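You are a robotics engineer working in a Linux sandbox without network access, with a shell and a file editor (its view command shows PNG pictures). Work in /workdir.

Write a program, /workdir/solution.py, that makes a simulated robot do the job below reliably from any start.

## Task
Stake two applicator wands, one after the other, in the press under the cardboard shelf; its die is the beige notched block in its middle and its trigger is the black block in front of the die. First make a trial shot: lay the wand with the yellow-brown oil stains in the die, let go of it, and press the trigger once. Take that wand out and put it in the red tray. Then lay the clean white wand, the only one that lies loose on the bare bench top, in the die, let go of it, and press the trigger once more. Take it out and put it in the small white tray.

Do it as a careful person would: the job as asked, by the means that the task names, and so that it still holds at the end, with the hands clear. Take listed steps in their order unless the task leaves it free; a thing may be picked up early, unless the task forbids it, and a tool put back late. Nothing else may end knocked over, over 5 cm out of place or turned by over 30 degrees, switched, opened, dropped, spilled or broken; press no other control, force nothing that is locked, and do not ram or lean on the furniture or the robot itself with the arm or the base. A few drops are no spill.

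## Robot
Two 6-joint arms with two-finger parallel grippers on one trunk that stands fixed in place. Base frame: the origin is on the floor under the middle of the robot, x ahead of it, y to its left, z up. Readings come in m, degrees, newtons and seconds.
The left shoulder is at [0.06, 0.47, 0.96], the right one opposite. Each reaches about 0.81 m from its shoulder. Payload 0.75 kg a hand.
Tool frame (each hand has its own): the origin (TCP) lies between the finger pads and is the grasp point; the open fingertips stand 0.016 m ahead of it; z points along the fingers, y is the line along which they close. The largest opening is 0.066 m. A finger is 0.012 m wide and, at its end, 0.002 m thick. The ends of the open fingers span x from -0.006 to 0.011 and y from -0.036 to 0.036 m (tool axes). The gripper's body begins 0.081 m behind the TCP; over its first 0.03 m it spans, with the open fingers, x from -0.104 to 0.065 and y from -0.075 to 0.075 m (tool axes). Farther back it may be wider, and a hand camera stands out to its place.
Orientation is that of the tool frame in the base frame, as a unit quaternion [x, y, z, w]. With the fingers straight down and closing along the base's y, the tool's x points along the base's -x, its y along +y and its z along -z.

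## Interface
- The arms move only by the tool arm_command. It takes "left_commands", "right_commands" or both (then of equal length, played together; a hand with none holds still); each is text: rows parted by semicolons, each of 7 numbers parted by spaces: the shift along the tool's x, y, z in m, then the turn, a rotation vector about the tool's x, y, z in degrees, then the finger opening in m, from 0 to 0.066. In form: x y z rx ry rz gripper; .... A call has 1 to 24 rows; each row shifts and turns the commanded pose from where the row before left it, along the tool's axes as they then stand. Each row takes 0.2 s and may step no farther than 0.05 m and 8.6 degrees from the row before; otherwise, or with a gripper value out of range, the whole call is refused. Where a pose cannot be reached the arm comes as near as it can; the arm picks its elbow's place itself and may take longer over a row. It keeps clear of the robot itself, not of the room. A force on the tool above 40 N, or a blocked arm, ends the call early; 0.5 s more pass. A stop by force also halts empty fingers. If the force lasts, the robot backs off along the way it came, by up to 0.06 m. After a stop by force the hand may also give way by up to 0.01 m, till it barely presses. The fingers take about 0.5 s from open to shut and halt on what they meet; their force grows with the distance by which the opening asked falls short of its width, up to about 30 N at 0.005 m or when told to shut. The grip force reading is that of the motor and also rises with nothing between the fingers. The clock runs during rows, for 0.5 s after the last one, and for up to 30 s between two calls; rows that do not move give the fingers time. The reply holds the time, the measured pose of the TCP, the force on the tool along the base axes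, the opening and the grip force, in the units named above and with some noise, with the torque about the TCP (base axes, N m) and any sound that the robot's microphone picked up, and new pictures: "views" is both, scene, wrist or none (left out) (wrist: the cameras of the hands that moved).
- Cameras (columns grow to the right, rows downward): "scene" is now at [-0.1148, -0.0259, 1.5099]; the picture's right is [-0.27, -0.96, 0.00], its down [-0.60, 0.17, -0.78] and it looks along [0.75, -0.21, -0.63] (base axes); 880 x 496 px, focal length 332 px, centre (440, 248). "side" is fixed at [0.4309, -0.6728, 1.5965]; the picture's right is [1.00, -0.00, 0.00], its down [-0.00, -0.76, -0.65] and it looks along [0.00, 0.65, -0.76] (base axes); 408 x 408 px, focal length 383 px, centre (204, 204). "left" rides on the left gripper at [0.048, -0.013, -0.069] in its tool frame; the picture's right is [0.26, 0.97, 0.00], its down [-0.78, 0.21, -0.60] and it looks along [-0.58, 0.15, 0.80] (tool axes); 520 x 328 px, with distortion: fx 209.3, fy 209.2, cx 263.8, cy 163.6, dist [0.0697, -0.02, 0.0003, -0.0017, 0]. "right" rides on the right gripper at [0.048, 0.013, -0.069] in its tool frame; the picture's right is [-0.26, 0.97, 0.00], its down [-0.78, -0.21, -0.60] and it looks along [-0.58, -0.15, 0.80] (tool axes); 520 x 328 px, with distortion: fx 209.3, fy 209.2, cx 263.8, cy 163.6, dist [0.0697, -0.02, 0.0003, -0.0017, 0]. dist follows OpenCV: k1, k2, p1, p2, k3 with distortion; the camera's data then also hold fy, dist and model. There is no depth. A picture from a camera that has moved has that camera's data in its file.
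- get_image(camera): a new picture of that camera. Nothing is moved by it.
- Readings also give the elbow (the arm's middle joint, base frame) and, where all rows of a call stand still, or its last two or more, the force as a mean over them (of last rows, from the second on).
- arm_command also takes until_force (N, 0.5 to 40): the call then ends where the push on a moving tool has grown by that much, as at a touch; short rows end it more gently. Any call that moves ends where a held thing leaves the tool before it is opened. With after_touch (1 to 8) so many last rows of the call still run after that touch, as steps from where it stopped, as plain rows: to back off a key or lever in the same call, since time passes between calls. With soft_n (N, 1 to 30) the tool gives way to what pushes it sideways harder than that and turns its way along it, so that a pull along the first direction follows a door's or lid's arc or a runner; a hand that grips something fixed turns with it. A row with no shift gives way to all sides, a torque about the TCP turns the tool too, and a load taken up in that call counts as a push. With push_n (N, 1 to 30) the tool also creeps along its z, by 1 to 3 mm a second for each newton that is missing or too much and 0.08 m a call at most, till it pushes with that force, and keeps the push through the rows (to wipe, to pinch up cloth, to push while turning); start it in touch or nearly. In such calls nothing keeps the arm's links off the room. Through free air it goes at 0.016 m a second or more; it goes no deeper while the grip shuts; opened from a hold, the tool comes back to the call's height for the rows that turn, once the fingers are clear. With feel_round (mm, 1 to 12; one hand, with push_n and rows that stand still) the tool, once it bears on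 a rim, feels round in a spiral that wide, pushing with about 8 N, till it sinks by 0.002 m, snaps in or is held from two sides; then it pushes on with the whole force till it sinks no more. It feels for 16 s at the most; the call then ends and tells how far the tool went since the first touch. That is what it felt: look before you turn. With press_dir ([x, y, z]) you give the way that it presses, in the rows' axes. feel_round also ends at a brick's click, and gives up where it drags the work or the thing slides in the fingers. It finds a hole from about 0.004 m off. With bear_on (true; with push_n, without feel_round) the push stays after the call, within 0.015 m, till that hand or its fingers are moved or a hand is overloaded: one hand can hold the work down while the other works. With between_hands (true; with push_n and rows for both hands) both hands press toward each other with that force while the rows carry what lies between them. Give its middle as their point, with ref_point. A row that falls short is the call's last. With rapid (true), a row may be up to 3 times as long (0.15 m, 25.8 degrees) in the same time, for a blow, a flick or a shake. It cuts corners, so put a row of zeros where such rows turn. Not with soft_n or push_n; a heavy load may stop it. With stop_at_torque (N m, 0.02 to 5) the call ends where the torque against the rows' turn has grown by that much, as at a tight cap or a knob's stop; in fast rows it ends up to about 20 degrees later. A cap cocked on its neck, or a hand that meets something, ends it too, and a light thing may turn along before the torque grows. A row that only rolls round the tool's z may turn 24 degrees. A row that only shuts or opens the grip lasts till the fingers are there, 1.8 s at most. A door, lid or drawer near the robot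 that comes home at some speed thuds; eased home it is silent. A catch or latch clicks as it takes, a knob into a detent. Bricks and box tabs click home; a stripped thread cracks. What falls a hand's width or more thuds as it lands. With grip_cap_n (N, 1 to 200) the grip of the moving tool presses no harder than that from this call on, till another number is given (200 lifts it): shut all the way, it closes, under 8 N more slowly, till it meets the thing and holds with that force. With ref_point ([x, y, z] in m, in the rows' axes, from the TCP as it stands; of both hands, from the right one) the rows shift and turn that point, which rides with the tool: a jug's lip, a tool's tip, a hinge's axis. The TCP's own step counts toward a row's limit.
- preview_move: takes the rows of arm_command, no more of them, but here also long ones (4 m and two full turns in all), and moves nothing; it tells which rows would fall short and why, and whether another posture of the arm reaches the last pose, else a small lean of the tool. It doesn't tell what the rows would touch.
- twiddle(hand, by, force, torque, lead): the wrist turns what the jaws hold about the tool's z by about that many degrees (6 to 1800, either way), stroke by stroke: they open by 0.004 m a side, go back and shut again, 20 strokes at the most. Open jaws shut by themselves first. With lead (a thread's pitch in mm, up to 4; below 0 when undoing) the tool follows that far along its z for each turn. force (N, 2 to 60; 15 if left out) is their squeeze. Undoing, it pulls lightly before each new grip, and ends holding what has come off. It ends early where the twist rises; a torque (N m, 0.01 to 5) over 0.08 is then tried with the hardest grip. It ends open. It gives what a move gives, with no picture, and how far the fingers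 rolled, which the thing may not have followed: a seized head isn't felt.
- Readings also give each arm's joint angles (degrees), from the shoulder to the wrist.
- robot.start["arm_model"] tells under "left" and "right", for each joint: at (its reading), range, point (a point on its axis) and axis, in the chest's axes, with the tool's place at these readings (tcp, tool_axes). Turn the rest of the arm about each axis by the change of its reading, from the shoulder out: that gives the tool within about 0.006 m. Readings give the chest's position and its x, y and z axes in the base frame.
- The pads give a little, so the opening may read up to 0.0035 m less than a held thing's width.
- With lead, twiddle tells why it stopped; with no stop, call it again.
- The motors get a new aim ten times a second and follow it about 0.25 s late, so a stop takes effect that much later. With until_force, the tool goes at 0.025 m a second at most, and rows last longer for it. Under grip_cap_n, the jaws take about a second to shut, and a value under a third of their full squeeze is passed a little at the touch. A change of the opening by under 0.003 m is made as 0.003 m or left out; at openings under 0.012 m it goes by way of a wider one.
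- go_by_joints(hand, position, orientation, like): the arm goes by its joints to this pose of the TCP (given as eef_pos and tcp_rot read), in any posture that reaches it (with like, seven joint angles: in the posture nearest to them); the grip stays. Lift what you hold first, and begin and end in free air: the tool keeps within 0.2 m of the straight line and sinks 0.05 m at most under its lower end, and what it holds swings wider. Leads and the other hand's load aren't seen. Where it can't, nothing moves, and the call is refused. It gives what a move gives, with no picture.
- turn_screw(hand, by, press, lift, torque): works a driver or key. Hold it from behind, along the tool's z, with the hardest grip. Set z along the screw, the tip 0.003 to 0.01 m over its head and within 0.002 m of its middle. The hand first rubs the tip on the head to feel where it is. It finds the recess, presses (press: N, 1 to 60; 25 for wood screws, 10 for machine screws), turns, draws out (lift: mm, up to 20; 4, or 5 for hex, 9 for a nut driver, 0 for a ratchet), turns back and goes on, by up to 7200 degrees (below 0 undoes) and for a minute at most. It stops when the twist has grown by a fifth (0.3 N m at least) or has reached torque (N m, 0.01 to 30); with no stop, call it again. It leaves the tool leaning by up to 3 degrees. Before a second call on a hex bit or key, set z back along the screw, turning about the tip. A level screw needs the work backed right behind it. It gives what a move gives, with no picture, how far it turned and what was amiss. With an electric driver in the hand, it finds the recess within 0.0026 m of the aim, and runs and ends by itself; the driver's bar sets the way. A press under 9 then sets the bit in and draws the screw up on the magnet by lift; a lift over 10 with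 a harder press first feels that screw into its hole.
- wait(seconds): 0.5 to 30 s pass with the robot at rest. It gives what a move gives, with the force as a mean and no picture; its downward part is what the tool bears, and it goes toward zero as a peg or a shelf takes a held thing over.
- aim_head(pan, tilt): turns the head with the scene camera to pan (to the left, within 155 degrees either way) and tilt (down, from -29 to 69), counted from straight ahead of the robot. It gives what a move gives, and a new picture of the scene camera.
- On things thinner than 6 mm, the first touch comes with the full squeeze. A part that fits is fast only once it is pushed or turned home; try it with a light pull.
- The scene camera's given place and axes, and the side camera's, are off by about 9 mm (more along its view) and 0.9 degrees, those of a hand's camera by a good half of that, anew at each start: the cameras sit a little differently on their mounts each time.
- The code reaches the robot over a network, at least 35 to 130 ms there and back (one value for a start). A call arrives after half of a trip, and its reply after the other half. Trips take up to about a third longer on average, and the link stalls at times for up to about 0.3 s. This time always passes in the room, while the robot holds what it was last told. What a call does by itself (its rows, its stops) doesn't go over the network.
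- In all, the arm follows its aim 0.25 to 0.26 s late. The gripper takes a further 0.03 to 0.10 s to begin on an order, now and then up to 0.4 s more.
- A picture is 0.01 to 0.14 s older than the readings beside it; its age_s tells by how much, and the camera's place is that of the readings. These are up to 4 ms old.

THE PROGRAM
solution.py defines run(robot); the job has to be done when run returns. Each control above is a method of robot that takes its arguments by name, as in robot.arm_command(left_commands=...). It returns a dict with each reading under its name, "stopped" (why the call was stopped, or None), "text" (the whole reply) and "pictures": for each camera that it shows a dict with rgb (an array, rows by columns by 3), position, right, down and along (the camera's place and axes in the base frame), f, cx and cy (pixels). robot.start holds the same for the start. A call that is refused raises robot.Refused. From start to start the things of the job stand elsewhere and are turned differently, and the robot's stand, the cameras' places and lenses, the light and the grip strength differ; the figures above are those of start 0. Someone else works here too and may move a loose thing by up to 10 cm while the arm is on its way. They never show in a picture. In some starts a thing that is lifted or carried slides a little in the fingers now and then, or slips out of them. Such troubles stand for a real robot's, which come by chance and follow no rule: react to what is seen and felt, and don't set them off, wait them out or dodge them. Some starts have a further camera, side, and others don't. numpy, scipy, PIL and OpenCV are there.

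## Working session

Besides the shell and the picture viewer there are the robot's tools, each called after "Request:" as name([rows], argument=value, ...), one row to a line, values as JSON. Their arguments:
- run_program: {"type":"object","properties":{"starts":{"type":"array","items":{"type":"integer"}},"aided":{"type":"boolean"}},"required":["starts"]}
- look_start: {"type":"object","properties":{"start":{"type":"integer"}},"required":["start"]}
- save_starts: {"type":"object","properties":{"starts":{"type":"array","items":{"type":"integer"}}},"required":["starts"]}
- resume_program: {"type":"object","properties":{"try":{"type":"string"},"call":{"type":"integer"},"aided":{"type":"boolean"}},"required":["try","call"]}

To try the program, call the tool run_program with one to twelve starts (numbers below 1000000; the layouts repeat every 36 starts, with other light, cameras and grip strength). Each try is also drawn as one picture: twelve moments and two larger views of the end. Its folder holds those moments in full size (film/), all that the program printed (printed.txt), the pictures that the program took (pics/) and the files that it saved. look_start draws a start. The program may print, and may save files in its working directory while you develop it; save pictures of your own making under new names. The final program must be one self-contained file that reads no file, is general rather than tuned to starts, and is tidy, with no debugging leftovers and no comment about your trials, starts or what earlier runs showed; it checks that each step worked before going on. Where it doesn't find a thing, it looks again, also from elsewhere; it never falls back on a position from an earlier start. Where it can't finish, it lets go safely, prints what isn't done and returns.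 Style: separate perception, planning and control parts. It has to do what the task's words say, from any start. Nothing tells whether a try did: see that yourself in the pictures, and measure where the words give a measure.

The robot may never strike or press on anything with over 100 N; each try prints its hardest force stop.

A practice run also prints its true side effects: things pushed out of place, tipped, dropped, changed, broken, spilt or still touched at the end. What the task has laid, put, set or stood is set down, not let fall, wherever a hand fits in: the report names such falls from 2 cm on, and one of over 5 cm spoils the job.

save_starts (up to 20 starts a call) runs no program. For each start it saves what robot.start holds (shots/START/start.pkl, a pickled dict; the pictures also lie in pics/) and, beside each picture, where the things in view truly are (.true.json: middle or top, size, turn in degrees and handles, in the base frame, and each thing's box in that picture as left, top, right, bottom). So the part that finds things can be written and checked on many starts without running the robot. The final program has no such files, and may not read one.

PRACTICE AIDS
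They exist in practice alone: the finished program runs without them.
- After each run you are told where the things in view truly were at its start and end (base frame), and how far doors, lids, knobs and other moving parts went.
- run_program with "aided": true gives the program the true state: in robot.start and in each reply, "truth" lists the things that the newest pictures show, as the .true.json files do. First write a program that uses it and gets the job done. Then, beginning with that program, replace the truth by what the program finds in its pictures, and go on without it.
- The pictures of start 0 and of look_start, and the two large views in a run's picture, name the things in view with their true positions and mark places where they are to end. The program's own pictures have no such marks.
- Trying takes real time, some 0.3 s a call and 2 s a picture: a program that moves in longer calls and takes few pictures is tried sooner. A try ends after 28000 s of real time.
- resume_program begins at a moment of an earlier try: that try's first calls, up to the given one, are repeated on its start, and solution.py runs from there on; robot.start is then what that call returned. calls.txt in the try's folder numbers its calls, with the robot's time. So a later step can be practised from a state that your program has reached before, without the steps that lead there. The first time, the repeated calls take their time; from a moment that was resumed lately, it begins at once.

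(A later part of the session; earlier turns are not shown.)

View /workdir/tmp/m1.png

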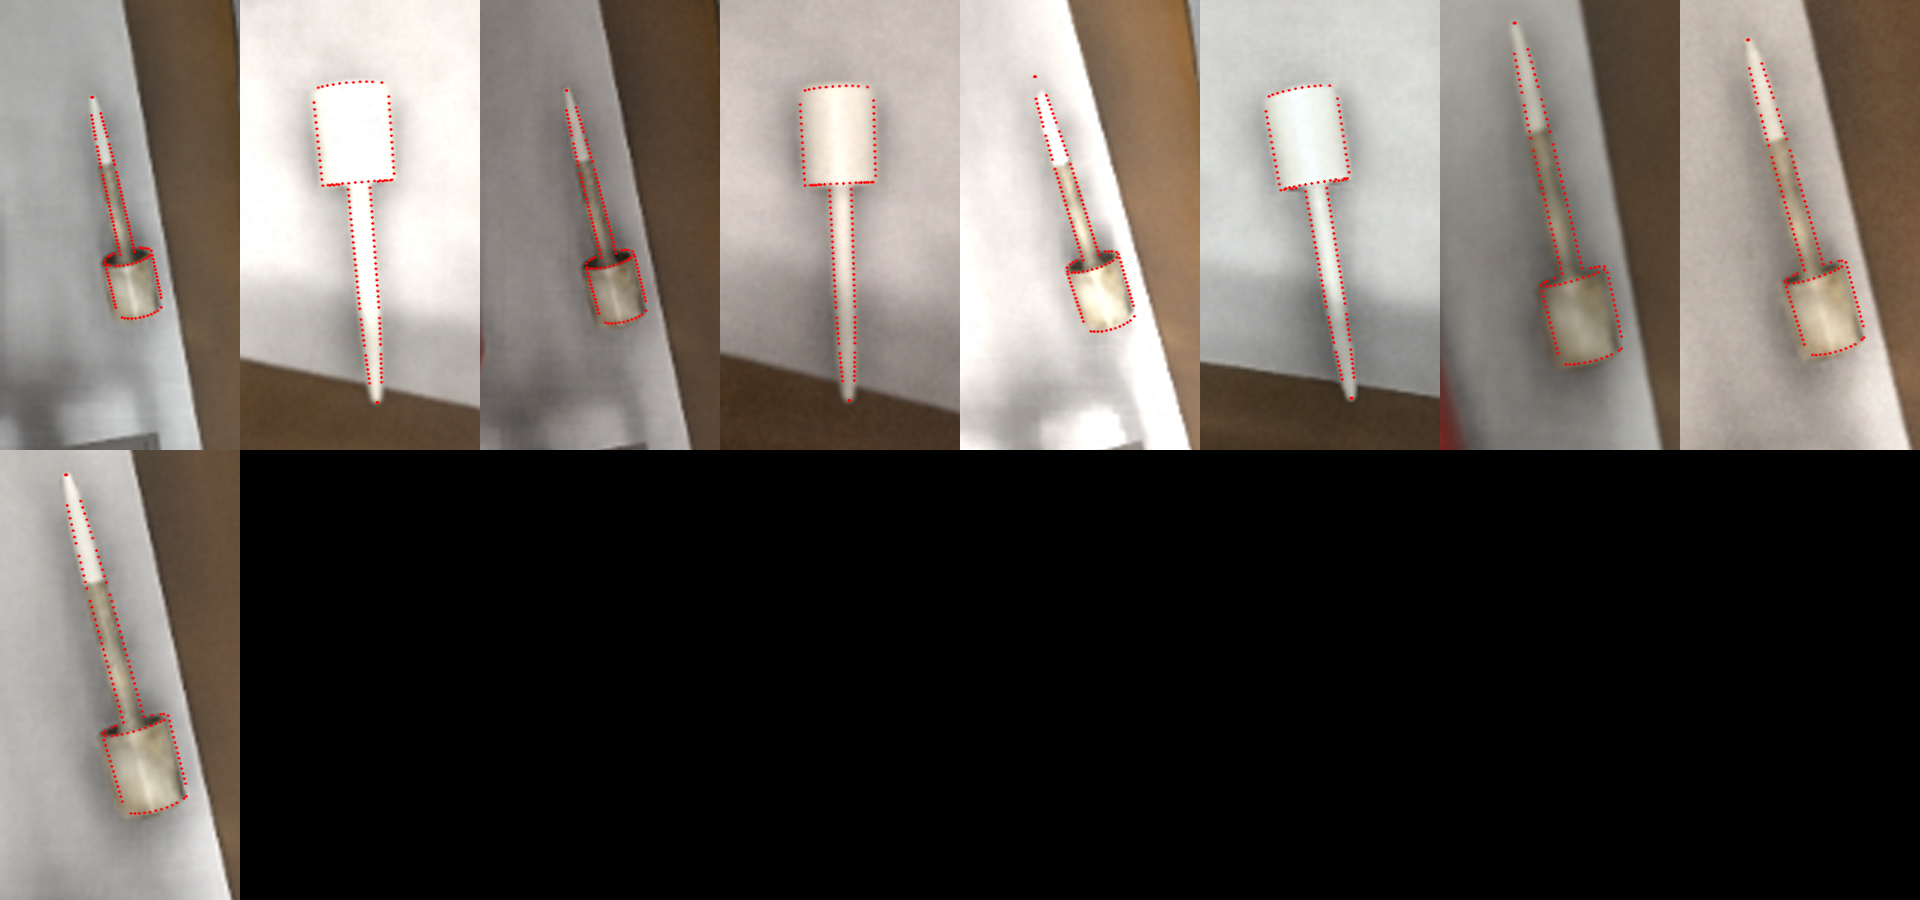

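```bash
cd /workdir; ls; ls runs | tail -20; cat src/1_geometry.py
```

```text
ba0.py
ba1.py
ba2.py
body.py
ck.py
core0.py
crop.py
dev.py
dv.py
fing.py
fr.py
kin.py
lib0.py
lib1.py
mont.py
pics
runs
shots
solution.py
src
start0
t1.py
t2.py
t3.py
t4.py
tmp
tools_dump.py
tri.py
003_start4
004_start0
005_start0
006_start0
007_start0
007_start11
007_start4
008_start0
009_start121
009_start122
009_start123
009_start124
009_start127
009_start139
"""Stake two applicator wands in the press and sort them into their trays.

The parts, in order: geometry, perception, planning, control, the job.

Lengths are in metres and angles in radians unless said otherwise; poses are 4 x 4 matrices.
The station frame is fixed to the press: its origin lies on the bench top under the middle of
a laid wand's body, x runs along the die's notch towards the shelf, y to the left and z up.
A wand's frame sits in the middle of its cap, with x towards the tip.
"""
import itertools
from collections import namedtuple

import cv2
import numpy as np
from numpy.linalg import inv, norm
from scipy.spatial.transform import Rotation

# ======================================================================================
# Geometry
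# ======================================================================================
MM = 0.001
DEG = np.pi / 180
SHOULDER = {"left": np.array([0.06, 0.47, 0.96]), "right": np.array([0.06, -0.47, 0.96])}
UPPER_ARM, FOREARM, HAND = 0.3059, 0.3, 0.1997
WIDE_OPEN = 0.066


def frame(rotation=np.eye(3), position=(0, 0, 0)):
    pose = np.eye(4)
    pose[:3, :3], pose[:3, 3] = rotation, position
    return pose


def shift(x=0.0, y=0.0, z=0.0):
    return frame(position=(x, y, z))


def rot_x(angle):
    c, s = np.cos(angle), np.sin(angle)
    return np.array([[1, 0, 0], [0, c, -s], [0, s, c]])


def rot_y(angle):
    c, s = np.cos(angle), np.sin(angle)
    return np.array([[c, 0, s], [0, 1, 0], [-s, 0, c]])


def rot_z(angle):
    c, s = np.cos(angle), np.sin(angle)
    return np.array([[c, -s, 0], [s, c, 0], [0, 0, 1]])


def nudge(step):
    """The pose of a shift (three numbers) and a rotation vector (three more)."""
    return frame(cv2.Rodrigues(np.array(step[3:], float))[0], step[:3])


def step_of(pose):
    return np.r_[pose[:3, 3], Rotation.from_matrix(pose[:3, :3]).as_rotvec()]


def transform(pose, points):
    return np.asarray(points) @ pose[:3, :3].T + pose[:3, 3]


def heading(pose):
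    return np.arctan2(pose[1, 0], pose[0, 0])


def wrap(angle):
    return (angle + np.pi) % (2 * np.pi) - np.pi


def attitude(yaw, pitch=0.0, roll=0.0):
    """Fingers down with the camera towards yaw, then pointing forward by pitch, left by roll."""
    return rot_z(yaw) @ rot_x(roll) @ rot_y(-pitch) @ np.diag([1.0, -1.0, -1.0])


def forward(side, joints):
    """The tool's pose in the base frame for azimuth, shoulder, elbow, roll, bend and spin."""
    upper = rot_z(joints[0]) @ rot_y(joints[1])
    fore = upper @ rot_y(joints[2])
    tool = fore @ rot_z(joints[3]) @ rot_y(joints[4]) @ rot_z(joints[5])
    return frame(tool, SHOULDER[side] + UPPER_ARM * upper[:, 2] + FOREARM * fore[:, 2]
                 + HAND * tool[:, 2])


def inverse(side, pose):
    """The joint angles for a pose in the base frame; the elbow is straight if it is too far."""
    wrist = pose[:3, 3] - HAND * pose[:3, 2] - SHOULDER[side]
    reach = norm(wrist)
    cosine = (reach ** 2 - UPPER_ARM ** 2 - FOREARM ** 2) / (2 * UPPER_ARM * FOREARM)
    elbow = np.arccos(np.clip(cosine, -1, 1))
    azimuth = np.arctan2(wrist[1], wrist[0])
    shoulder = np.arccos(wrist[2] / reach) - np.arctan2(
        FOREARM * np.sin(elbow), UPPER_ARM + FOREARM * np.cos(elbow))
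    hand = (rot_z(azimuth) @ rot_y(shoulder + elbow)).T @ pose[:3, :3]
    return np.array([azimuth, shoulder, elbow, np.arctan2(hand[1, 2], hand[0, 2]),
                     np.arccos(np.clip(hand[2, 2], -1, 1)), np.arctan2(hand[2, 1], -hand[2, 0])])


def read_pose(reply, side):
    return frame(Rotation.from_quat(reply[side + "_tcp_rot"]).as_matrix(), reply[side + "_eef_pos"])


# The shapes of the things. Boxes are given as x from, x to, y from, y to, z from, z to.
DIE = MM * np.array([
    [16.8, 34.9, 4.0, 24.5, 10.4, 51.0],
    [16.8, 34.9, -12.7, -4.0, 10.4, 51.0],
    [16.8, 34.9, -29.0, -17.2, 10.4, 51.0],
    [16.8, 34.9, -54.5, -34.6, 10.4, 51.0],
    [16.8, 34.9, -54.5, 24.5, 10.4, 44.1]])
TRIGGER = MM * np.array([-23.1, 1.5, -35.9, 12.0, 10.4, 37.0])
BACK_STOP = MM * np.array([51.3, 57.1, -37.6, 5.7, 11.2, 66.0])
BRACKETS = MM * np.array([[4.5, 51.5, 62.4, 85.7, 12.1, 78.3], [4.5, 51.5, -115.9, -91.8, 12.1, 78.3]])

CAP_RADIUS, CAP_HALF = 9 * MM, 10 * MM
STEM_PROFILE = MM * np.array([[10, 2.9], [44, 2.6], [52, 2.5], [65.5, 0.9]])  # x, radius
WAND_TIP = 66 * MM

FINGER_END = 15.7 * MM                  # tool z of the fingers' ends
FINGER_SPAN = (-1.2 * MM, 8.5 * MM)     # tool x of the ends' lower and upper corner
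FINGER_FLARE = (-0.36, 0.2)             # how those two edges run out in x, per length
FINGER_GAPE, FINGER_SWELL = 0.1, 0.44   # how the inner and the outer face run out in y
FINGER_THICKNESS = 2 * MM
```

```bash
cd /workdir; cat src/2_perception.py
```

```text
# ======================================================================================
# Perception: outlines of known shapes are fitted to the edges in the hand cameras' pictures
# ======================================================================================
def along(start, end, spacing):
    """Points on a straight edge, without its ends, each with the edge's direction."""
    start, run = np.array(start), np.subtract(end, start)
    count = max(2, int(norm(run) / spacing))
    share = (np.arange(count) + 1) / (count + 1)
    return np.c_[start + np.outer(share, run), np.tile(run / norm(run), (count, 1))]


class BlockShape:
    """A body made of boxes."""
    contrast = 10.0

    def __init__(self, boxes):
        self.low, self.high = boxes[:, 0::2], boxes[:, 1::2]
        self.level = np.median(self.high[:, 2])
        edges = []
        for box, axis in itertools.product(boxes.reshape(-1, 3, 2), range(3)):
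            across = [a for a in range(3) if a != axis]
            sides = list(itertools.product((0, 1), repeat=2))
            probes = np.zeros((4, 3))
            probes[:, across] = (np.array(sides) - 0.5) * 0.2 * MM
            for side in sides:
                ends = box.T.copy()
                ends[:, across] = box[across, side]
                edge = along(*ends, np.ptp(box, axis=1).min() / 15 + MM)
                near = edge[:, None, None, :3] + probes[:, None]
                filled = ((near > self.low) & (near < self.high)).all(3).any(2).sum(1)
                edges.append(edge[filled % 2 == 1])
        self.all_edges = np.vstack(edges)

    def edges(self, eye):
        points = self.all_edges[:, None, :3]
        cuts = np.array([self.low + 2e-5 - points, self.high - 2e-5 - points]) / (eye - points)
        enter, leave = cuts.min(0).max(2), cuts.max(0).min(2)
        return self.all_edges[~((enter < leave) & (leave > 0)).any(1)]


class WandShape:
    """A cup-like cap with a thin stem and a pointed tip. The outline has the wand on its left."""
    contrast = 4.0
    level = 0.0

    def edges(self, eye):
        facing, distance = np.arctan2(eye[2], eye[1]), np.hypot(eye[1], eye[2])

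        def surface(x, radius, turn):
            return x, radius * np.cos(facing + turn), radius * np.sin(facing + turn)

        def outline(profile):
            lines = []
            for sign, piece in itertools.product((1, -1), zip(profile, profile[1:])):
                ends = [surface(x, r, sign * np.arccos(min(r / distance, 1))) for x, r in piece]
                lines.append(along(*ends[::sign], 1.5 * MM))
            return np.vstack(lines)

        edges = [outline([(-CAP_HALF + MM, CAP_RADIUS), (CAP_HALF, CAP_RADIUS)])]
        for x in (-CAP_HALF, CAP_HALF):
            whole = eye[0] / x > 1
            turns = np.arange(-175, 180, 10) * DEG if whole else np.arange(-65, 70, 10) * DEG
            rim = np.array([surface(x, CAP_RADIUS, t) + surface(0, -np.sign(x), t + np.pi / 2) for t in turns])
            edges.append(rim[np.abs(turns) < 155 * DEG] if x > 0 else rim)
        stem = outline(STEM_PROFILE)
        edges.append(stem[stem[:, 0] > CAP_HALF + max(CAP_HALF - eye[0], 0) * CAP_RADIUS / distance])
        edges.append(np.tile(surface(WAND_TIP, 0, 0) + surface(0, 1, np.pi / 2), (3, 1)))
        return np.vstack(edges)

    @staticmethod
    def hulls():
        """Clouds of points round the cap and round the stem."""
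        ring = np.array([(0, np.cos(t), np.sin(t)) for t in np.arange(0, 360, 30) * DEG])
        cap = [ring * CAP_RADIUS + (x, 0, 0) for x in (-CAP_HALF, 0, CAP_HALF)]
        stem = [ring[::3] * np.interp(x, *STEM_PROFILE.T) + (x, 0, 0)
                for x in np.linspace(CAP_HALF, WAND_TIP, 12)]
        return [np.vstack(cap), np.vstack(stem)]


class TrayShape:
    """An open tray, known by its rim."""
    contrast = 5.0

    def __init__(self, name, length, width, height):
        self.name, self.half, self.level = name, np.array([length, width]) / 2, height
        corners = [np.r_[(self.half - inset) * corner, height]
                   for inset in (0.3 * MM, 3 * MM) for corner in ((1, 1), (-1, 1), (-1, -1), (1, -1))]
        sides = [along(corners[k], corners[k // 4 * 4 + (k + 1) % 4], 4 * MM) for k in range(8)]
        self.rim = np.vstack([side[2:-2] for side in sides])

    def edges(self, eye):
        return self.rim


class FingerShape:
    """The two fingers at some opening, in the tool frame."""
    contrast = 8.0
    level = FINGER_END

    def __init__(self, opening):
        self.opening = opening

    def corner(self, upper, outer, back):
        """A corner of the cross section of the finger on the +y side, that far from its end."""
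        y = FINGER_THICKNESS + FINGER_SWELL * back if outer else FINGER_GAPE * back
        return np.array([FINGER_SPAN[upper] + FINGER_FLARE[upper] * back, self.opening / 2 + y,
                         FINGER_END - back])

    def edges(self, eye):
        one = np.vstack([along(self.corner(1, 1, 0), self.corner(1, 1, 28 * MM), MM),
                         along(self.corner(1, 0, 0), self.corner(0, 0, 0), MM / 2),
                         along(self.corner(0, 0, 0), self.corner(0, 0, 35 * MM), MM)])
        return np.vstack([one, one * (1, -1, 1, 1, -1, 1)])

    def hulls(self, backs=(0, 20 * MM, 40 * MM, 60 * MM)):
        one = np.array([self.corner(*k) for k in itertools.product((0, 1), (0, 1), backs)])
        return [one, one * (1, -1, 1)]


BRIGHT_AND_YELLOW = np.array([[0.33, 1.0], [0.34, 0.5], [0.33, -1.5]])
PRESS = BlockShape(np.vstack([DIE, TRIGGER, BACK_STOP, BRACKETS]))
WAND = WandShape()
RED_TRAY = TrayShape("red tray", 0.150, 0.110, 0.035)
WHITE_TRAY = TrayShape("white tray", 0.125, 0.080, 0.020)


def in_sight(shape, eye):
    """A shape's edge points as an eye sees them, thinned out where they look crowded."""
    edges = shape.edges(eye)
    rays = edges[:, :3] - eye
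    spread = norm(np.cross(rays, edges[:, 3:]), axis=1) / norm(rays, axis=1)
    return edges[np.diff(np.floor(np.cumsum(np.minimum(spread * 1.2, 1))), prepend=0) > 0]


def flatten(shape, rotation, eye, cell):
    """Some edge points of a turned shape, with the cells and normals (as complex numbers)
    at which the eye sees them against the shape's level plane."""
    edges = in_sight(shape, eye @ rotation)
    edges = edges[::1 + len(edges) // 130]
    flat = []
    for points in (edges[:, :3], edges[:, :3] + 1e-4 * edges[:, 3:]):
        rays = points @ rotation.T - eye
        flat.append((eye + rays * ((shape.level - eye[2]) / rays[:, 2:]))[:, :2] / cell)
    normals = np.exp(1j * np.angle((flat[1] - flat[0]) @ (1j, -1)))
    return edges, flat[0].clip(-250, 250).round().astype(int), np.complex64(normals)


def edge_match(edges, slopes):
    """How well the picture's slopes (by edge point, place and colour) lie across an outline."""
    return (slopes.real ** 2 - slopes.imag ** 2).mean(0).sum(1)


def wand_match(edges, slopes):
    """How well both a cap and a stem stand out on all sides, as brighter, yellower or darker."""
    slopes = np.concatenate([slopes, -slopes[..., :1]], 2)
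    inward = slopes.real - np.abs(slopes.imag)

    def stands_out(*parts):
        means = np.array([inward[part].sum(0) / max(part.sum(), 1) for part in parts])
        return (0.8 * means.min(0) + 0.2 * means.mean(0)).max(1).clip(0)

    x, lengthwise, side = edges[:, 0], np.abs(edges[:, 3]) > 0.5, edges[:, 3] > 0
    cap, stem = lengthwise & (x < CAP_HALF), lengthwise & (x > CAP_HALF) & (x < 50 * MM)
    rear = ~lengthwise & (x < 0) & (edges[:, 2] > 0)
    return np.sqrt(stands_out(cap & side, cap & ~side, rear) * stands_out(stem & side, stem & ~side))


def gradients(image, blur):
    smooth = cv2.GaussianBlur(image.astype(np.float32), (0, 0), blur)
    return cv2.Sobel(smooth, -1, 1, 0) / 8, cv2.Sobel(smooth, -1, 0, 1) / 8


def sample(image, pixels):
    pixels = pixels.astype(np.float32)
    return cv2.remap(image, pixels[..., 0], pixels[..., 1], cv2.INTER_CUBIC,
                     borderMode=cv2.BORDER_REPLICATE)


class View:
    """A hand camera's picture with the readings that go with it. Poses here are the camera's."""

    def __init__(self, reply, side):
        data = reply["pictures"][side]
        self.rgb = np.asarray(data["rgb"])
        self.focal = np.array([data["f"], data.get("fy", data["f"])])
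        self.centre = np.array([data["cx"], data["cy"]])
        self.lens = data.get("dist", np.zeros(5))
        self.joints = inverse(side, read_pose(reply, side))
        self.fingers = FingerShape(reply[side + "_opening"])
        self.slopes = gradients(self.rgb, 0.8)
        self.uncover()

    def project(self, points):
        x, y = np.moveaxis(points[..., :2] / np.maximum(points[..., 2:], MM), -1, 0).clip(-4, 4)
        k1, k2, p1, p2 = self.lens[:4]
        r2 = np.minimum(x * x + y * y, 3)
        gain = 1 + r2 * (k1 + r2 * k2)
        return np.stack([x * gain + 2 * p1 * x * y + p2 * (r2 + 2 * x * x),
                         y * gain + 2 * p2 * x * y + p1 * (r2 + 2 * y * y)], -1) * self.focal + self.centre

    def uncover(self):
        self.hidden = np.zeros(self.rgb.shape[:2], np.uint8)

    def cover(self, shape, pose):
        """Leave out what this shape hides."""
        for hull in shape.hulls():
            outline = cv2.convexHull(self.project(transform(pose, hull)).round().astype(np.int32))
            cv2.fillConvexPoly(self.hidden, outline, 1)
            cv2.polylines(self.hidden, [outline], True, 1, 5)

    def shows(self, points, unhidden=True):
        pixels = self.project(points).round().astype(int)
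        inside = ((pixels > 2) & (pixels < np.subtract(self.rgb.shape[1::-1], 3))).all(-1)
        return inside & ~(unhidden & self.hidden[pixels[..., 1] * inside, pixels[..., 0] * inside].astype(bool))

    def colours(self, points):
        return sample(self.rgb, self.project(points)[None])[0].astype(float)

    def outline(self, shape, pose):
        """A shape's edge points that are in sight, their pixels, and the normals there."""
        edges = in_sight(shape, inv(pose)[:3, 3])
        edges = edges[self.shows(transform(pose, edges[:, :3]))]
        pixels = self.project(transform(pose, edges[:, :3]))
        runs = self.project(transform(pose, edges[:, :3] + 1e-4 * edges[:, 3:])) - pixels
        return edges[:, :3], pixels, runs[:, ::-1] * (-1, 1) / (norm(runs, axis=1)[:, None] + 1e-12)

    def snap(self, pixels, normals, radius, contrast):
        """The picture's nearest clear edge along each normal, and how clear it is (0 to 1)."""
        if not len(pixels):
            return pixels, np.zeros(0)
        steps = np.arange(-radius - 0.25, radius + 0.3, 0.25)
        lines = pixels[:, None] + normals[:, None] * steps[:, None]
        du, dv = (sample(slope, lines) for slope in self.slopes)
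        nu, nv = normals.T[:, :, None, None]
        across, askew = norm(du * nu + dv * nv, axis=2), norm(du * nv - dv * nu, axis=2)
        peak = (across[:, 1:-1] >= across[:, 2:]) & (across[:, 1:-1] > across[:, :-2])
        strength = np.pad(np.where(peak, (across - askew)[:, 1:-1], 0), ((0, 0), (1, 1)))
        best = np.argmax(np.minimum(strength, 2 * contrast) * np.exp(-(steps / radius) ** 2), 1)
        rows = np.arange(len(pixels))
        return lines[rows, best], np.clip((strength[rows, best] - 1) / (contrast - 1), 0, 1)

    def search(self, shape, pose, span, turns=(0.0,), lifts=(0.0,), count=1, match=edge_match,
               allowed=None):
        """The scores and poses of the best matches among shifts in the shape's plane, turns, lifts."""
        tiles = np.ceil(np.divide(span, 0.25 * norm(pose[:3, 3]))).astype(int)
        half = np.divide(span, tiles)
        found = []
        for i, j, lift in itertools.product(*(range(1 - n, n, 2) for n in tiles), lifts):
            found += self._search_tile(shape, pose, np.r_[half * (i, j), lift], half, turns, match, allowed)
        chosen = []
        for score, place in sorted(found, key=lambda item: -item[0]):
            if len(chosen) < count and all(norm(place[:2, 3] - other[:2, 3]) > 10 * MM
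                                           or place[:3, 0] @ other[:3, 0] < 0.8 for _, other in chosen):
                chosen.append((score, place))
        return [(score, pose @ place) for score, place in chosen]

    def _search_tile(self, shape, pose, middle, half, turns, match, allowed):
        """Slide the outline over a part of the picture that is redrawn as from above."""
        eye = inv(pose)[:3, 3] - middle
        if transform(pose, middle)[2] < 0.4 * norm(eye):
            return []
        cell = norm(eye) / self.focal[0]
        outlines = [flatten(shape, rot_z(turn), eye, cell) for turn in turns]
        rim = max(np.abs(cells).max() for _, cells, _ in outlines) + 1
        xs, ys = (np.arange(-n, n + 1) * cell for n in (half / cell + rim + 1).astype(int))
        plane = np.stack(np.broadcast_arrays(xs, ys[:, None], shape.level), -1) + middle
        places = plane[rim:-rim:2, rim:-rim:2] - (0, 0, shape.level)
        usable = self.shows(transform(pose, places), False) & (allowed is None or allowed(places))
        if not usable.any():
            return []
        points = transform(pose, plane)
        dx, dy = gradients(sample(self.rgb, self.project(points)) @ BRIGHT_AND_YELLOW, 1.3)
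        gain = self.shows(points)[..., None] / np.sqrt(dx * dx + dy * dy + 10)
        field = np.complex64((dx + 1j * dy) * gain)
        rows, columns = 2 * np.array(np.nonzero(usable)) + rim
        found = []
        for turn, (edge_points, cells, normals) in zip(turns, outlines):
            slopes = field[rows + cells[:, 1:], columns + cells[:, :1]] * normals.conj()[:, None, None]
            scores = match(edge_points, slopes)
            found.append((scores.max(), frame(rot_z(turn), places[usable][scores.argmax()])))
        return found


Fit = namedtuple("Fit", "quality state covariance anchors")
OFFSETS, SWAY, MOUNT, STATION, LYING, HELD = (slice(k, k + 6) for k in range(0, 36, 6))
SWAY_SPREAD = 0.25 * DEG


class Estimator:
    """A Kalman filter for one arm and what its camera sees.

    Its state holds the errors of the joint readings (a lasting part, and a sway that changes
    with the posture) and small corrections to four anchor poses: the camera's mount on the
    tool, the station in the base frame, a thing that lies in the station, and a held wand.
    """

    def __init__(self, side, start):
        self.side = side
        self.state, self.covariance = np.zeros(36), np.eye(36)
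        self.covariance[OFFSETS, OFFSETS] = np.diag(np.array([1.2, 1.2, 1.2, 2.5, 2.5, 3.5]) * DEG) ** 2
        self.covariance[SWAY, SWAY] = np.eye(6) * SWAY_SPREAD ** 2
        self.anchors = {block.start: np.eye(4) for block in (MOUNT, STATION, LYING, HELD)}
        self.last_joints = inverse(side, read_pose(start, side))
        data = start["pictures"][side]
        axes = Rotation.from_matrix(np.array([data["right"], data["down"], data["along"]]).T)
        self.set(MOUNT, inv(read_pose(start, side)) @ frame(axes.as_matrix(), data["position"]),
                 (5, 5, 5, 0.4, 0.4, 0.4))

    def set(self, block, pose, spread):
        """Begin anew for one pose; the spread is in millimetres and degrees, in its own axes."""
        self.anchors = {**self.anchors, block.start: pose}
        self.state, self.covariance = self.state.copy(), self.covariance.copy()
        self.state[block] = self.covariance[block] = self.covariance[:, block] = 0
        self.covariance[block, block] = np.diag(np.multiply(spread, [MM] * 3 + [DEG] * 3)) ** 2

    def pose(self, block, state=None):
        return self.anchors[block.start] @ nudge((self.state if state is None else state)[block])

    def tool(self, joints, state=None):
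        """Where the tool truly is in the station at these joint readings."""
        state = self.state if state is None else state
        return inv(self.pose(STATION, state)) @ forward(self.side, joints + state[OFFSETS] + state[SWAY])

    def joints(self, tool):
        """The joint readings that put the tool at this pose in the station."""
        return inverse(self.side, self.pose(STATION) @ tool) - self.state[OFFSETS] - self.state[SWAY]

    def seen(self, view, block, state=None):
        """The pose in the camera of the fingers (MOUNT), the press (STATION) or a thing."""
        camera = self.pose(MOUNT, state)
        if block in (STATION, LYING):
            camera = self.tool(view.joints, state) @ camera
        return inv(camera) @ self.pose(block, state) if block in (LYING, HELD) else inv(camera)

    def advance(self, view):
        """Let the sway fade with the way that the arm has come since the last picture."""
        keep = np.exp(-0.005 - norm(view.joints - self.last_joints) / (40 * DEG))
        fade = np.ones(36)
        fade[SWAY] = keep
        self.state, self.covariance = self.state * fade, self.covariance * np.outer(fade, fade)
        self.covariance[SWAY, SWAY] += np.eye(6) * (1 - keep ** 2) * SWAY_SPREAD ** 2
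        self.last_joints = view.joints

    def fit(self, view, shape, block, guess=None):
        """Fit a shape's outline, from a guess of its pose in the camera. Nothing is kept yet."""
        state, prior = self.state.copy(), inv(self.covariance)
        for radius in ([] if guess is None else [0, 0]) + [5, 3, 2, 1.5, 1.5]:
            pose = self.seen(view, block, state) if radius else guess
            points, pixels, normals = view.outline(shape, pose)
            if len(points) < 20:
                return Fit(0.0, self.state, self.covariance, self.anchors)
            clear = np.ones(len(points))
            if radius:
                pixels, clear = view.snap(pixels, normals, radius, shape.contrast)

            def misses(trial):
                found = view.project(transform(self.seen(view, block, trial), points))
                return ((found - pixels) * normals).sum(1)

            miss = misses(state)
            slopes = np.array([misses(state + step) - miss for step in np.eye(36) * 1e-6]).T / 1e-6
            for _ in range(3):
                weight = clear / (1 + (miss / max(0.5, radius / 4)) ** 2) if radius else clear
                information = prior + slopes.T * weight @ slopes
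                step = -np.linalg.solve(information, slopes.T @ (weight * miss) + prior @ (state - self.state))
                state, miss = state + step, miss + slopes @ step
        return Fit(np.mean(clear * (np.abs(miss) < 0.8)), state, inv(information), self.anchors)

    def snapshot(self):
        return Fit(0.0, self.state, self.covariance, self.anchors)

    def keep(self, fit):
        _, self.state, self.covariance, self.anchors = fit
```

```bash
cd /workdir; cat dv.py; echo ------; cat lib1.py; echo ------; cat body.py; echo -----; cat ck.py
```

```text
import pickle, json, glob, time, sys
exec(''.join(open(f).read() for f in sorted(glob.glob('/workdir/src/[1-5]_*.py'))))
np.set_printoptions(precision=2, suppress=True, linewidth=170)
def draw(view,Qs,s=2,box=None,g=1.,text=''):
    im=cv2.resize((255*(view.rgb[:,:,::-1]/255.)**g).astype(np.uint8),None,fx=s,fy=s,interpolation=cv2.INTER_CUBIC)
    for Q,col in zip(Qs,[(0,0,255),(0,200,0),(255,100,0),(255,0,255),(0,200,255)]*3):
        for u in Q: cv2.circle(im,tuple(np.rint(((u+.5)*s-.5)*8).astype(int).tolist()),6,col,-1,cv2.LINE_AA,3)
    if box is not None: x,y,w,h=box; x=max(0,min(x,520-w)); y=max(0,min(y,328-h)); im=im[int(y*s):int(y*s)+int(h*s),int(x*s):int(x*s)+int(w*s)].copy()
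    cv2.putText(im,text,(3,14),0,0.45,(0,0,0),3); cv2.putText(im,text,(3,14),0,0.45,(0,255,255),1)
    return im
def sheet(ims,cols,out='/workdir/tmp/m1.png'):
    h=max(i.shape[0] for i in ims); w=max(i.shape[1] for i in ims)
    ims=[cv2.copyMakeBorder(i,0,h-i.shape[0],0,w-i.shape[1],0) for i in ims]
    while len(ims)%cols: ims.append(np.zeros_like(ims[0]))
    cv2.imwrite(out,np.vstack([np.hstack(ims[i:i+cols]) for i in range(0,len(ims),cols)]))
def tr(r,name):
    for t in r.get('truth',[]):
        if t['name']==name: return t
def true_start(s,name):
    for f in glob.glob('/workdir/shots/%d/pics/*.true.json'%(s%36)):
        for t in json.load(open(f))['things']:
            if t['name']==name: return t
U6=np.array([1000]*3+[180/np.pi]*3)
def dataset():
    for o in pickle.load(open('/workdir/tmp/set.pkl','rb')):
        if o['k']==0: est=Estimator(o['side'],o['st'])
        est.keep(Fit(*o['after'])); v=View(o['r'],o['side']); v.cover(v.fingers,est.seen(v,MOUNT)); yield o,est,v
def true_wand(s,side,org):
    w=true_start(s,'oil-stained wand' if side=='right' else 'applicator wand'); H=(w['yaw']-90)*DEG
    return frame(rot_z(H),np.array(w['centre'])-.017*np.array([np.cos(H),np.sin(H),0])-org)
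------
import numpy as np, cv2, pickle
from scipy.spatial.transform import Rotation as Rot
np.set_printoptions(precision=4, suppress=True, linewidth=160)
S={'left':np.array([.06,.47,.96]),'right':np.array([.06,-.47,.96])}; L1,L2,L3=.3059,.3,.1997
def E(s,a): return Rot.from_euler(s,a).as_matrix()
def fk(q,side):
    A=E('ZY',q[:2]); B=E('ZY',[q[0],q[1]+q[2]]); R=B@E('ZYZ',q[3:])
    return S[side]+L1*A[:,2]+L2*B[:,2]+L3*R[:,2],R
def ik(p,R,side):
    w=p-L3*R[:,2]-S[side]; d=np.linalg.norm(w); g=np.arccos((d*d-L1*L1-L2*L2)/(2*L1*L2))
    az=np.arctan2(w[1],w[0]); a=np.arccos(w[2]/d)-np.arctan2(L2*np.sin(g),L1+L2*np.cos(g))
    if np.isnan(g): return np.full(6,np.nan)
    return np.r_[az,a,g,Rot.from_matrix(E('ZY',[az,a+g]).T@R).as_euler('ZYZ')]
def att(yaw, pitch=0., roll=0.):
    return Rot.from_euler('ZXY',[yaw,roll,-pitch],degrees=True).as_matrix()@np.diag([1.,-1.,-1.])
LOG=[]
def dump(): pickle.dump(LOG,open('log.pkl','wb'))
class Arm:
    def __init__(s,robot,side):
        s.robot=robot; s.side=side; s.last=robot.start; s.grip=0.066
        s.cp,s.cR=s.pose(); s.a=np.array([-180. if side=='right' else 180.,0,0])
    def pose(s):
        return np.array(s.last[s.side+'_eef_pos']),Rot.from_quat(s.last[s.side+'_tcp_rot']).as_matrix()
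    def send(s,poses,tag='',**kw):
        for i in range(0,len(poses),24):
            rows=[]
            for p,R in poses[i:i+24]:
                rows.append(list(s.cR.T@(p-s.cp))+list(np.degrees(Rot.from_matrix(s.cR.T@R).as_rotvec()))+[s.grip])
                s.cp,s.cR=p,R
            txt='; '.join(' '.join('%.6f'%v for v in r) for r in rows)
            k=dict(kw)
            if i+24<len(poses): k.pop('views',None)
            s.last=s.robot.arm_command(**{s.side+'_commands':txt},**k)
            LOG.append(dict(side=s.side,tag=tag,cp=s.cp,cR=s.cR,r=s.last))
            if s.last['stopped'] or 'out of reach' in s.last['text']:
                print('STOP',s.side,tag,s.last['stopped'],s.cp); s.cp,s.cR=s.pose(); break
        return s.last
    def go(s,p=None,a=None,grip=None,step=0.04,hold=0,**kw):
        if grip is not None: s.grip=grip
        p=s.cp.copy() if p is None else np.array(p,float)
        a=s.a if a is None else np.array(a,float)
        n=int(max(1,np.ceil(np.linalg.norm(p-s.cp)/step),np.ceil(np.linalg.norm(a-s.a)/7)))
        poses=[(s.cp+(p-s.cp)*k/n,att(*(s.a+(a-s.a)*k/n))) for k in range(1,n+1)]
        Q=np.degrees([ik(*x,s.side) for x in poses])
        if not (np.all(Q[:,2]>20) and np.all(abs(Q[:,5])<170) and np.all(Q[:,4]>8) and np.all(Q[:,4]<120) and (n==1 or abs(np.diff(Q,axis=0)).max()<90)):
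            print('SKIP',s.side,p,a,Q[-1].round(0)); return None
        r=s.send(poses+poses[-1:]*hold,**kw); s.a=a
        return r
def truth(r,name):
    for p in [r]:
        for t in p['truth']:
            if t['name']==name: return t
------

def run(robot):
    r=Arm(robot,'right'); l=Arm(robot,'left')
    o=np.array(truth(robot.start,'middle press die')['top'])-[0,0,0.037]
    LOG.append(dict(side='',tag='start',r=robot.start))
    V=dict(views='wrist',hold=1)
    l.go([0.30,0.40,1.08]); r.go([0.30,-0.40,1.08])
    for a,sg in ((r,-1),(l,1)):
        a.go([0.38,sg*0.22,1.0],(0,25,0))
        a.go([0.42,sg*0.04,0.96],(0,38,-sg*10),**V,tag='press')
        a.go(o+[-.045,sg*.01,0.115],(0,35,-sg*(30 if sg>0 and o[1]<-.07 else 20)),**V,tag='press')
        a.go(o+[-0.06,sg*.1,0.16],(0,35,-sg*10))
        if sg<0:
            a.go(o+[-0.08,-0.31,0.16],(0,35,0),**V,tag='bench')
            a.go(o+[0.02,-0.39,0.20],(-10,35,0),**V,tag='bench')
            a.go(o+[-0.02,-0.29,0.09],(-90,15,0),**V,tag='wand')
            a.go(o+[-0.05,-0.31,0.16],(-20,25,0))
        else:
            a.go(o+[-0.06,0.31,0.16],(0,35,0),**V,tag='bench')
            a.go(o+[0.02,0.40,0.19],(10,35,0),**V,tag='bench')
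            a.go(o+[0.01,0.31,0.07],(19,15,0),**V,tag='wand')
            a.go(o+[-0.03,0.31,0.16],(19,25,0))
        a.go([0.33,sg*0.36,1.05])
    dump()
-----
from dev import *
S={'left':np.array([.06,.47,.96]),'right':np.array([.06,-.47,.96])}; L1,L2,L3=.3059,.3,.1997
def E(s,a): return Rot.from_euler(s,a).as_matrix()
def fk(q,side):
    A=E('ZY',q[:2]); B=E('ZY',[q[0],q[1]+q[2]]); R=B@E('ZYZ',q[3:])
    return S[side]+L1*A[:,2]+L2*B[:,2]+L3*R[:,2],R
def ik(p,R,side):
    w=p-L3*R[:,2]-S[side]; d=np.linalg.norm(w); g=np.arccos((d*d-L1*L1-L2*L2)/(2*L1*L2))
    az=np.arctan2(w[1],w[0]); a=np.arccos(w[2]/d)-np.arctan2(L2*np.sin(g),L1+L2*np.cos(g))
    return np.r_[az,a,g,Rot.from_matrix(E('ZY',[az,a+g]).T@R).as_euler('ZYZ')]
def pose(r,side): return np.array(r[side+'_eef_pos']),Rot.from_quat(r[side+'_tcp_rot']).as_matrix()
def mount(st,side):
    p,R=pose(st,side); c=Cam(st['pictures'][side]); return R.T@(c.p-p),R.T@c.R
if __name__=='__main__':
    st=pickle.load(open('shots/0/start.pkl','rb'))
    m,F,C=pickle.load(open('tmp/ba1.pkl','rb')); side='right'; t,M=mount(st,side); print(t,M.T)
    C=[c for f,c in zip(F,C) if f.endswith(side)]
    Q=[]
    for c in C:
        R=c.R0@M.T; Q.append(ik(c.p0-R@t,R,side))
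    def res(x):
        r=[]
        for c,q in zip(C,Q):
            p,R=fk(q+x[:6],side); Rc=R@Rot.from_rotvec(x[9:12]).as_matrix()@M
            pc=p+R@(t+x[6:9]); ctr=np.array([.5,-.055,.79])
            r+=list((Rc@c.R.T@(ctr-c.p)+pc-ctr)*1000)+list(np.degrees(Rot.from_matrix(Rc@c.R.T).as_rotvec())*2)
        return np.r_[r,x[:6]/.05,x[6:9]/.005,x[9:]/.01]
    s=least_squares(res,np.zeros(12)); print(np.degrees(s.x[:6]),s.x[6:9]*1000,np.degrees(s.x[9:]))
    print(np.c_[s.fun[:-12].reshape(-1,6)*[1,1,1,.5,.5,.5],np.degrees(Q)].round(1))
    L=pickle.load(open('runs/005_start0/log.pkl','rb')); last={}
    for e in L[:14]+L[16:25]:
        sd=e['side']; qm=ik(*pose(e['r'],sd),sd); qc=ik(e['cp'],e['cR'],sd)
        if sd in last: print(sd,'lag',np.degrees(qc-qm).round(2),'dq',np.degrees(qm-last[sd]).round(0))
        last[sd]=qm
```

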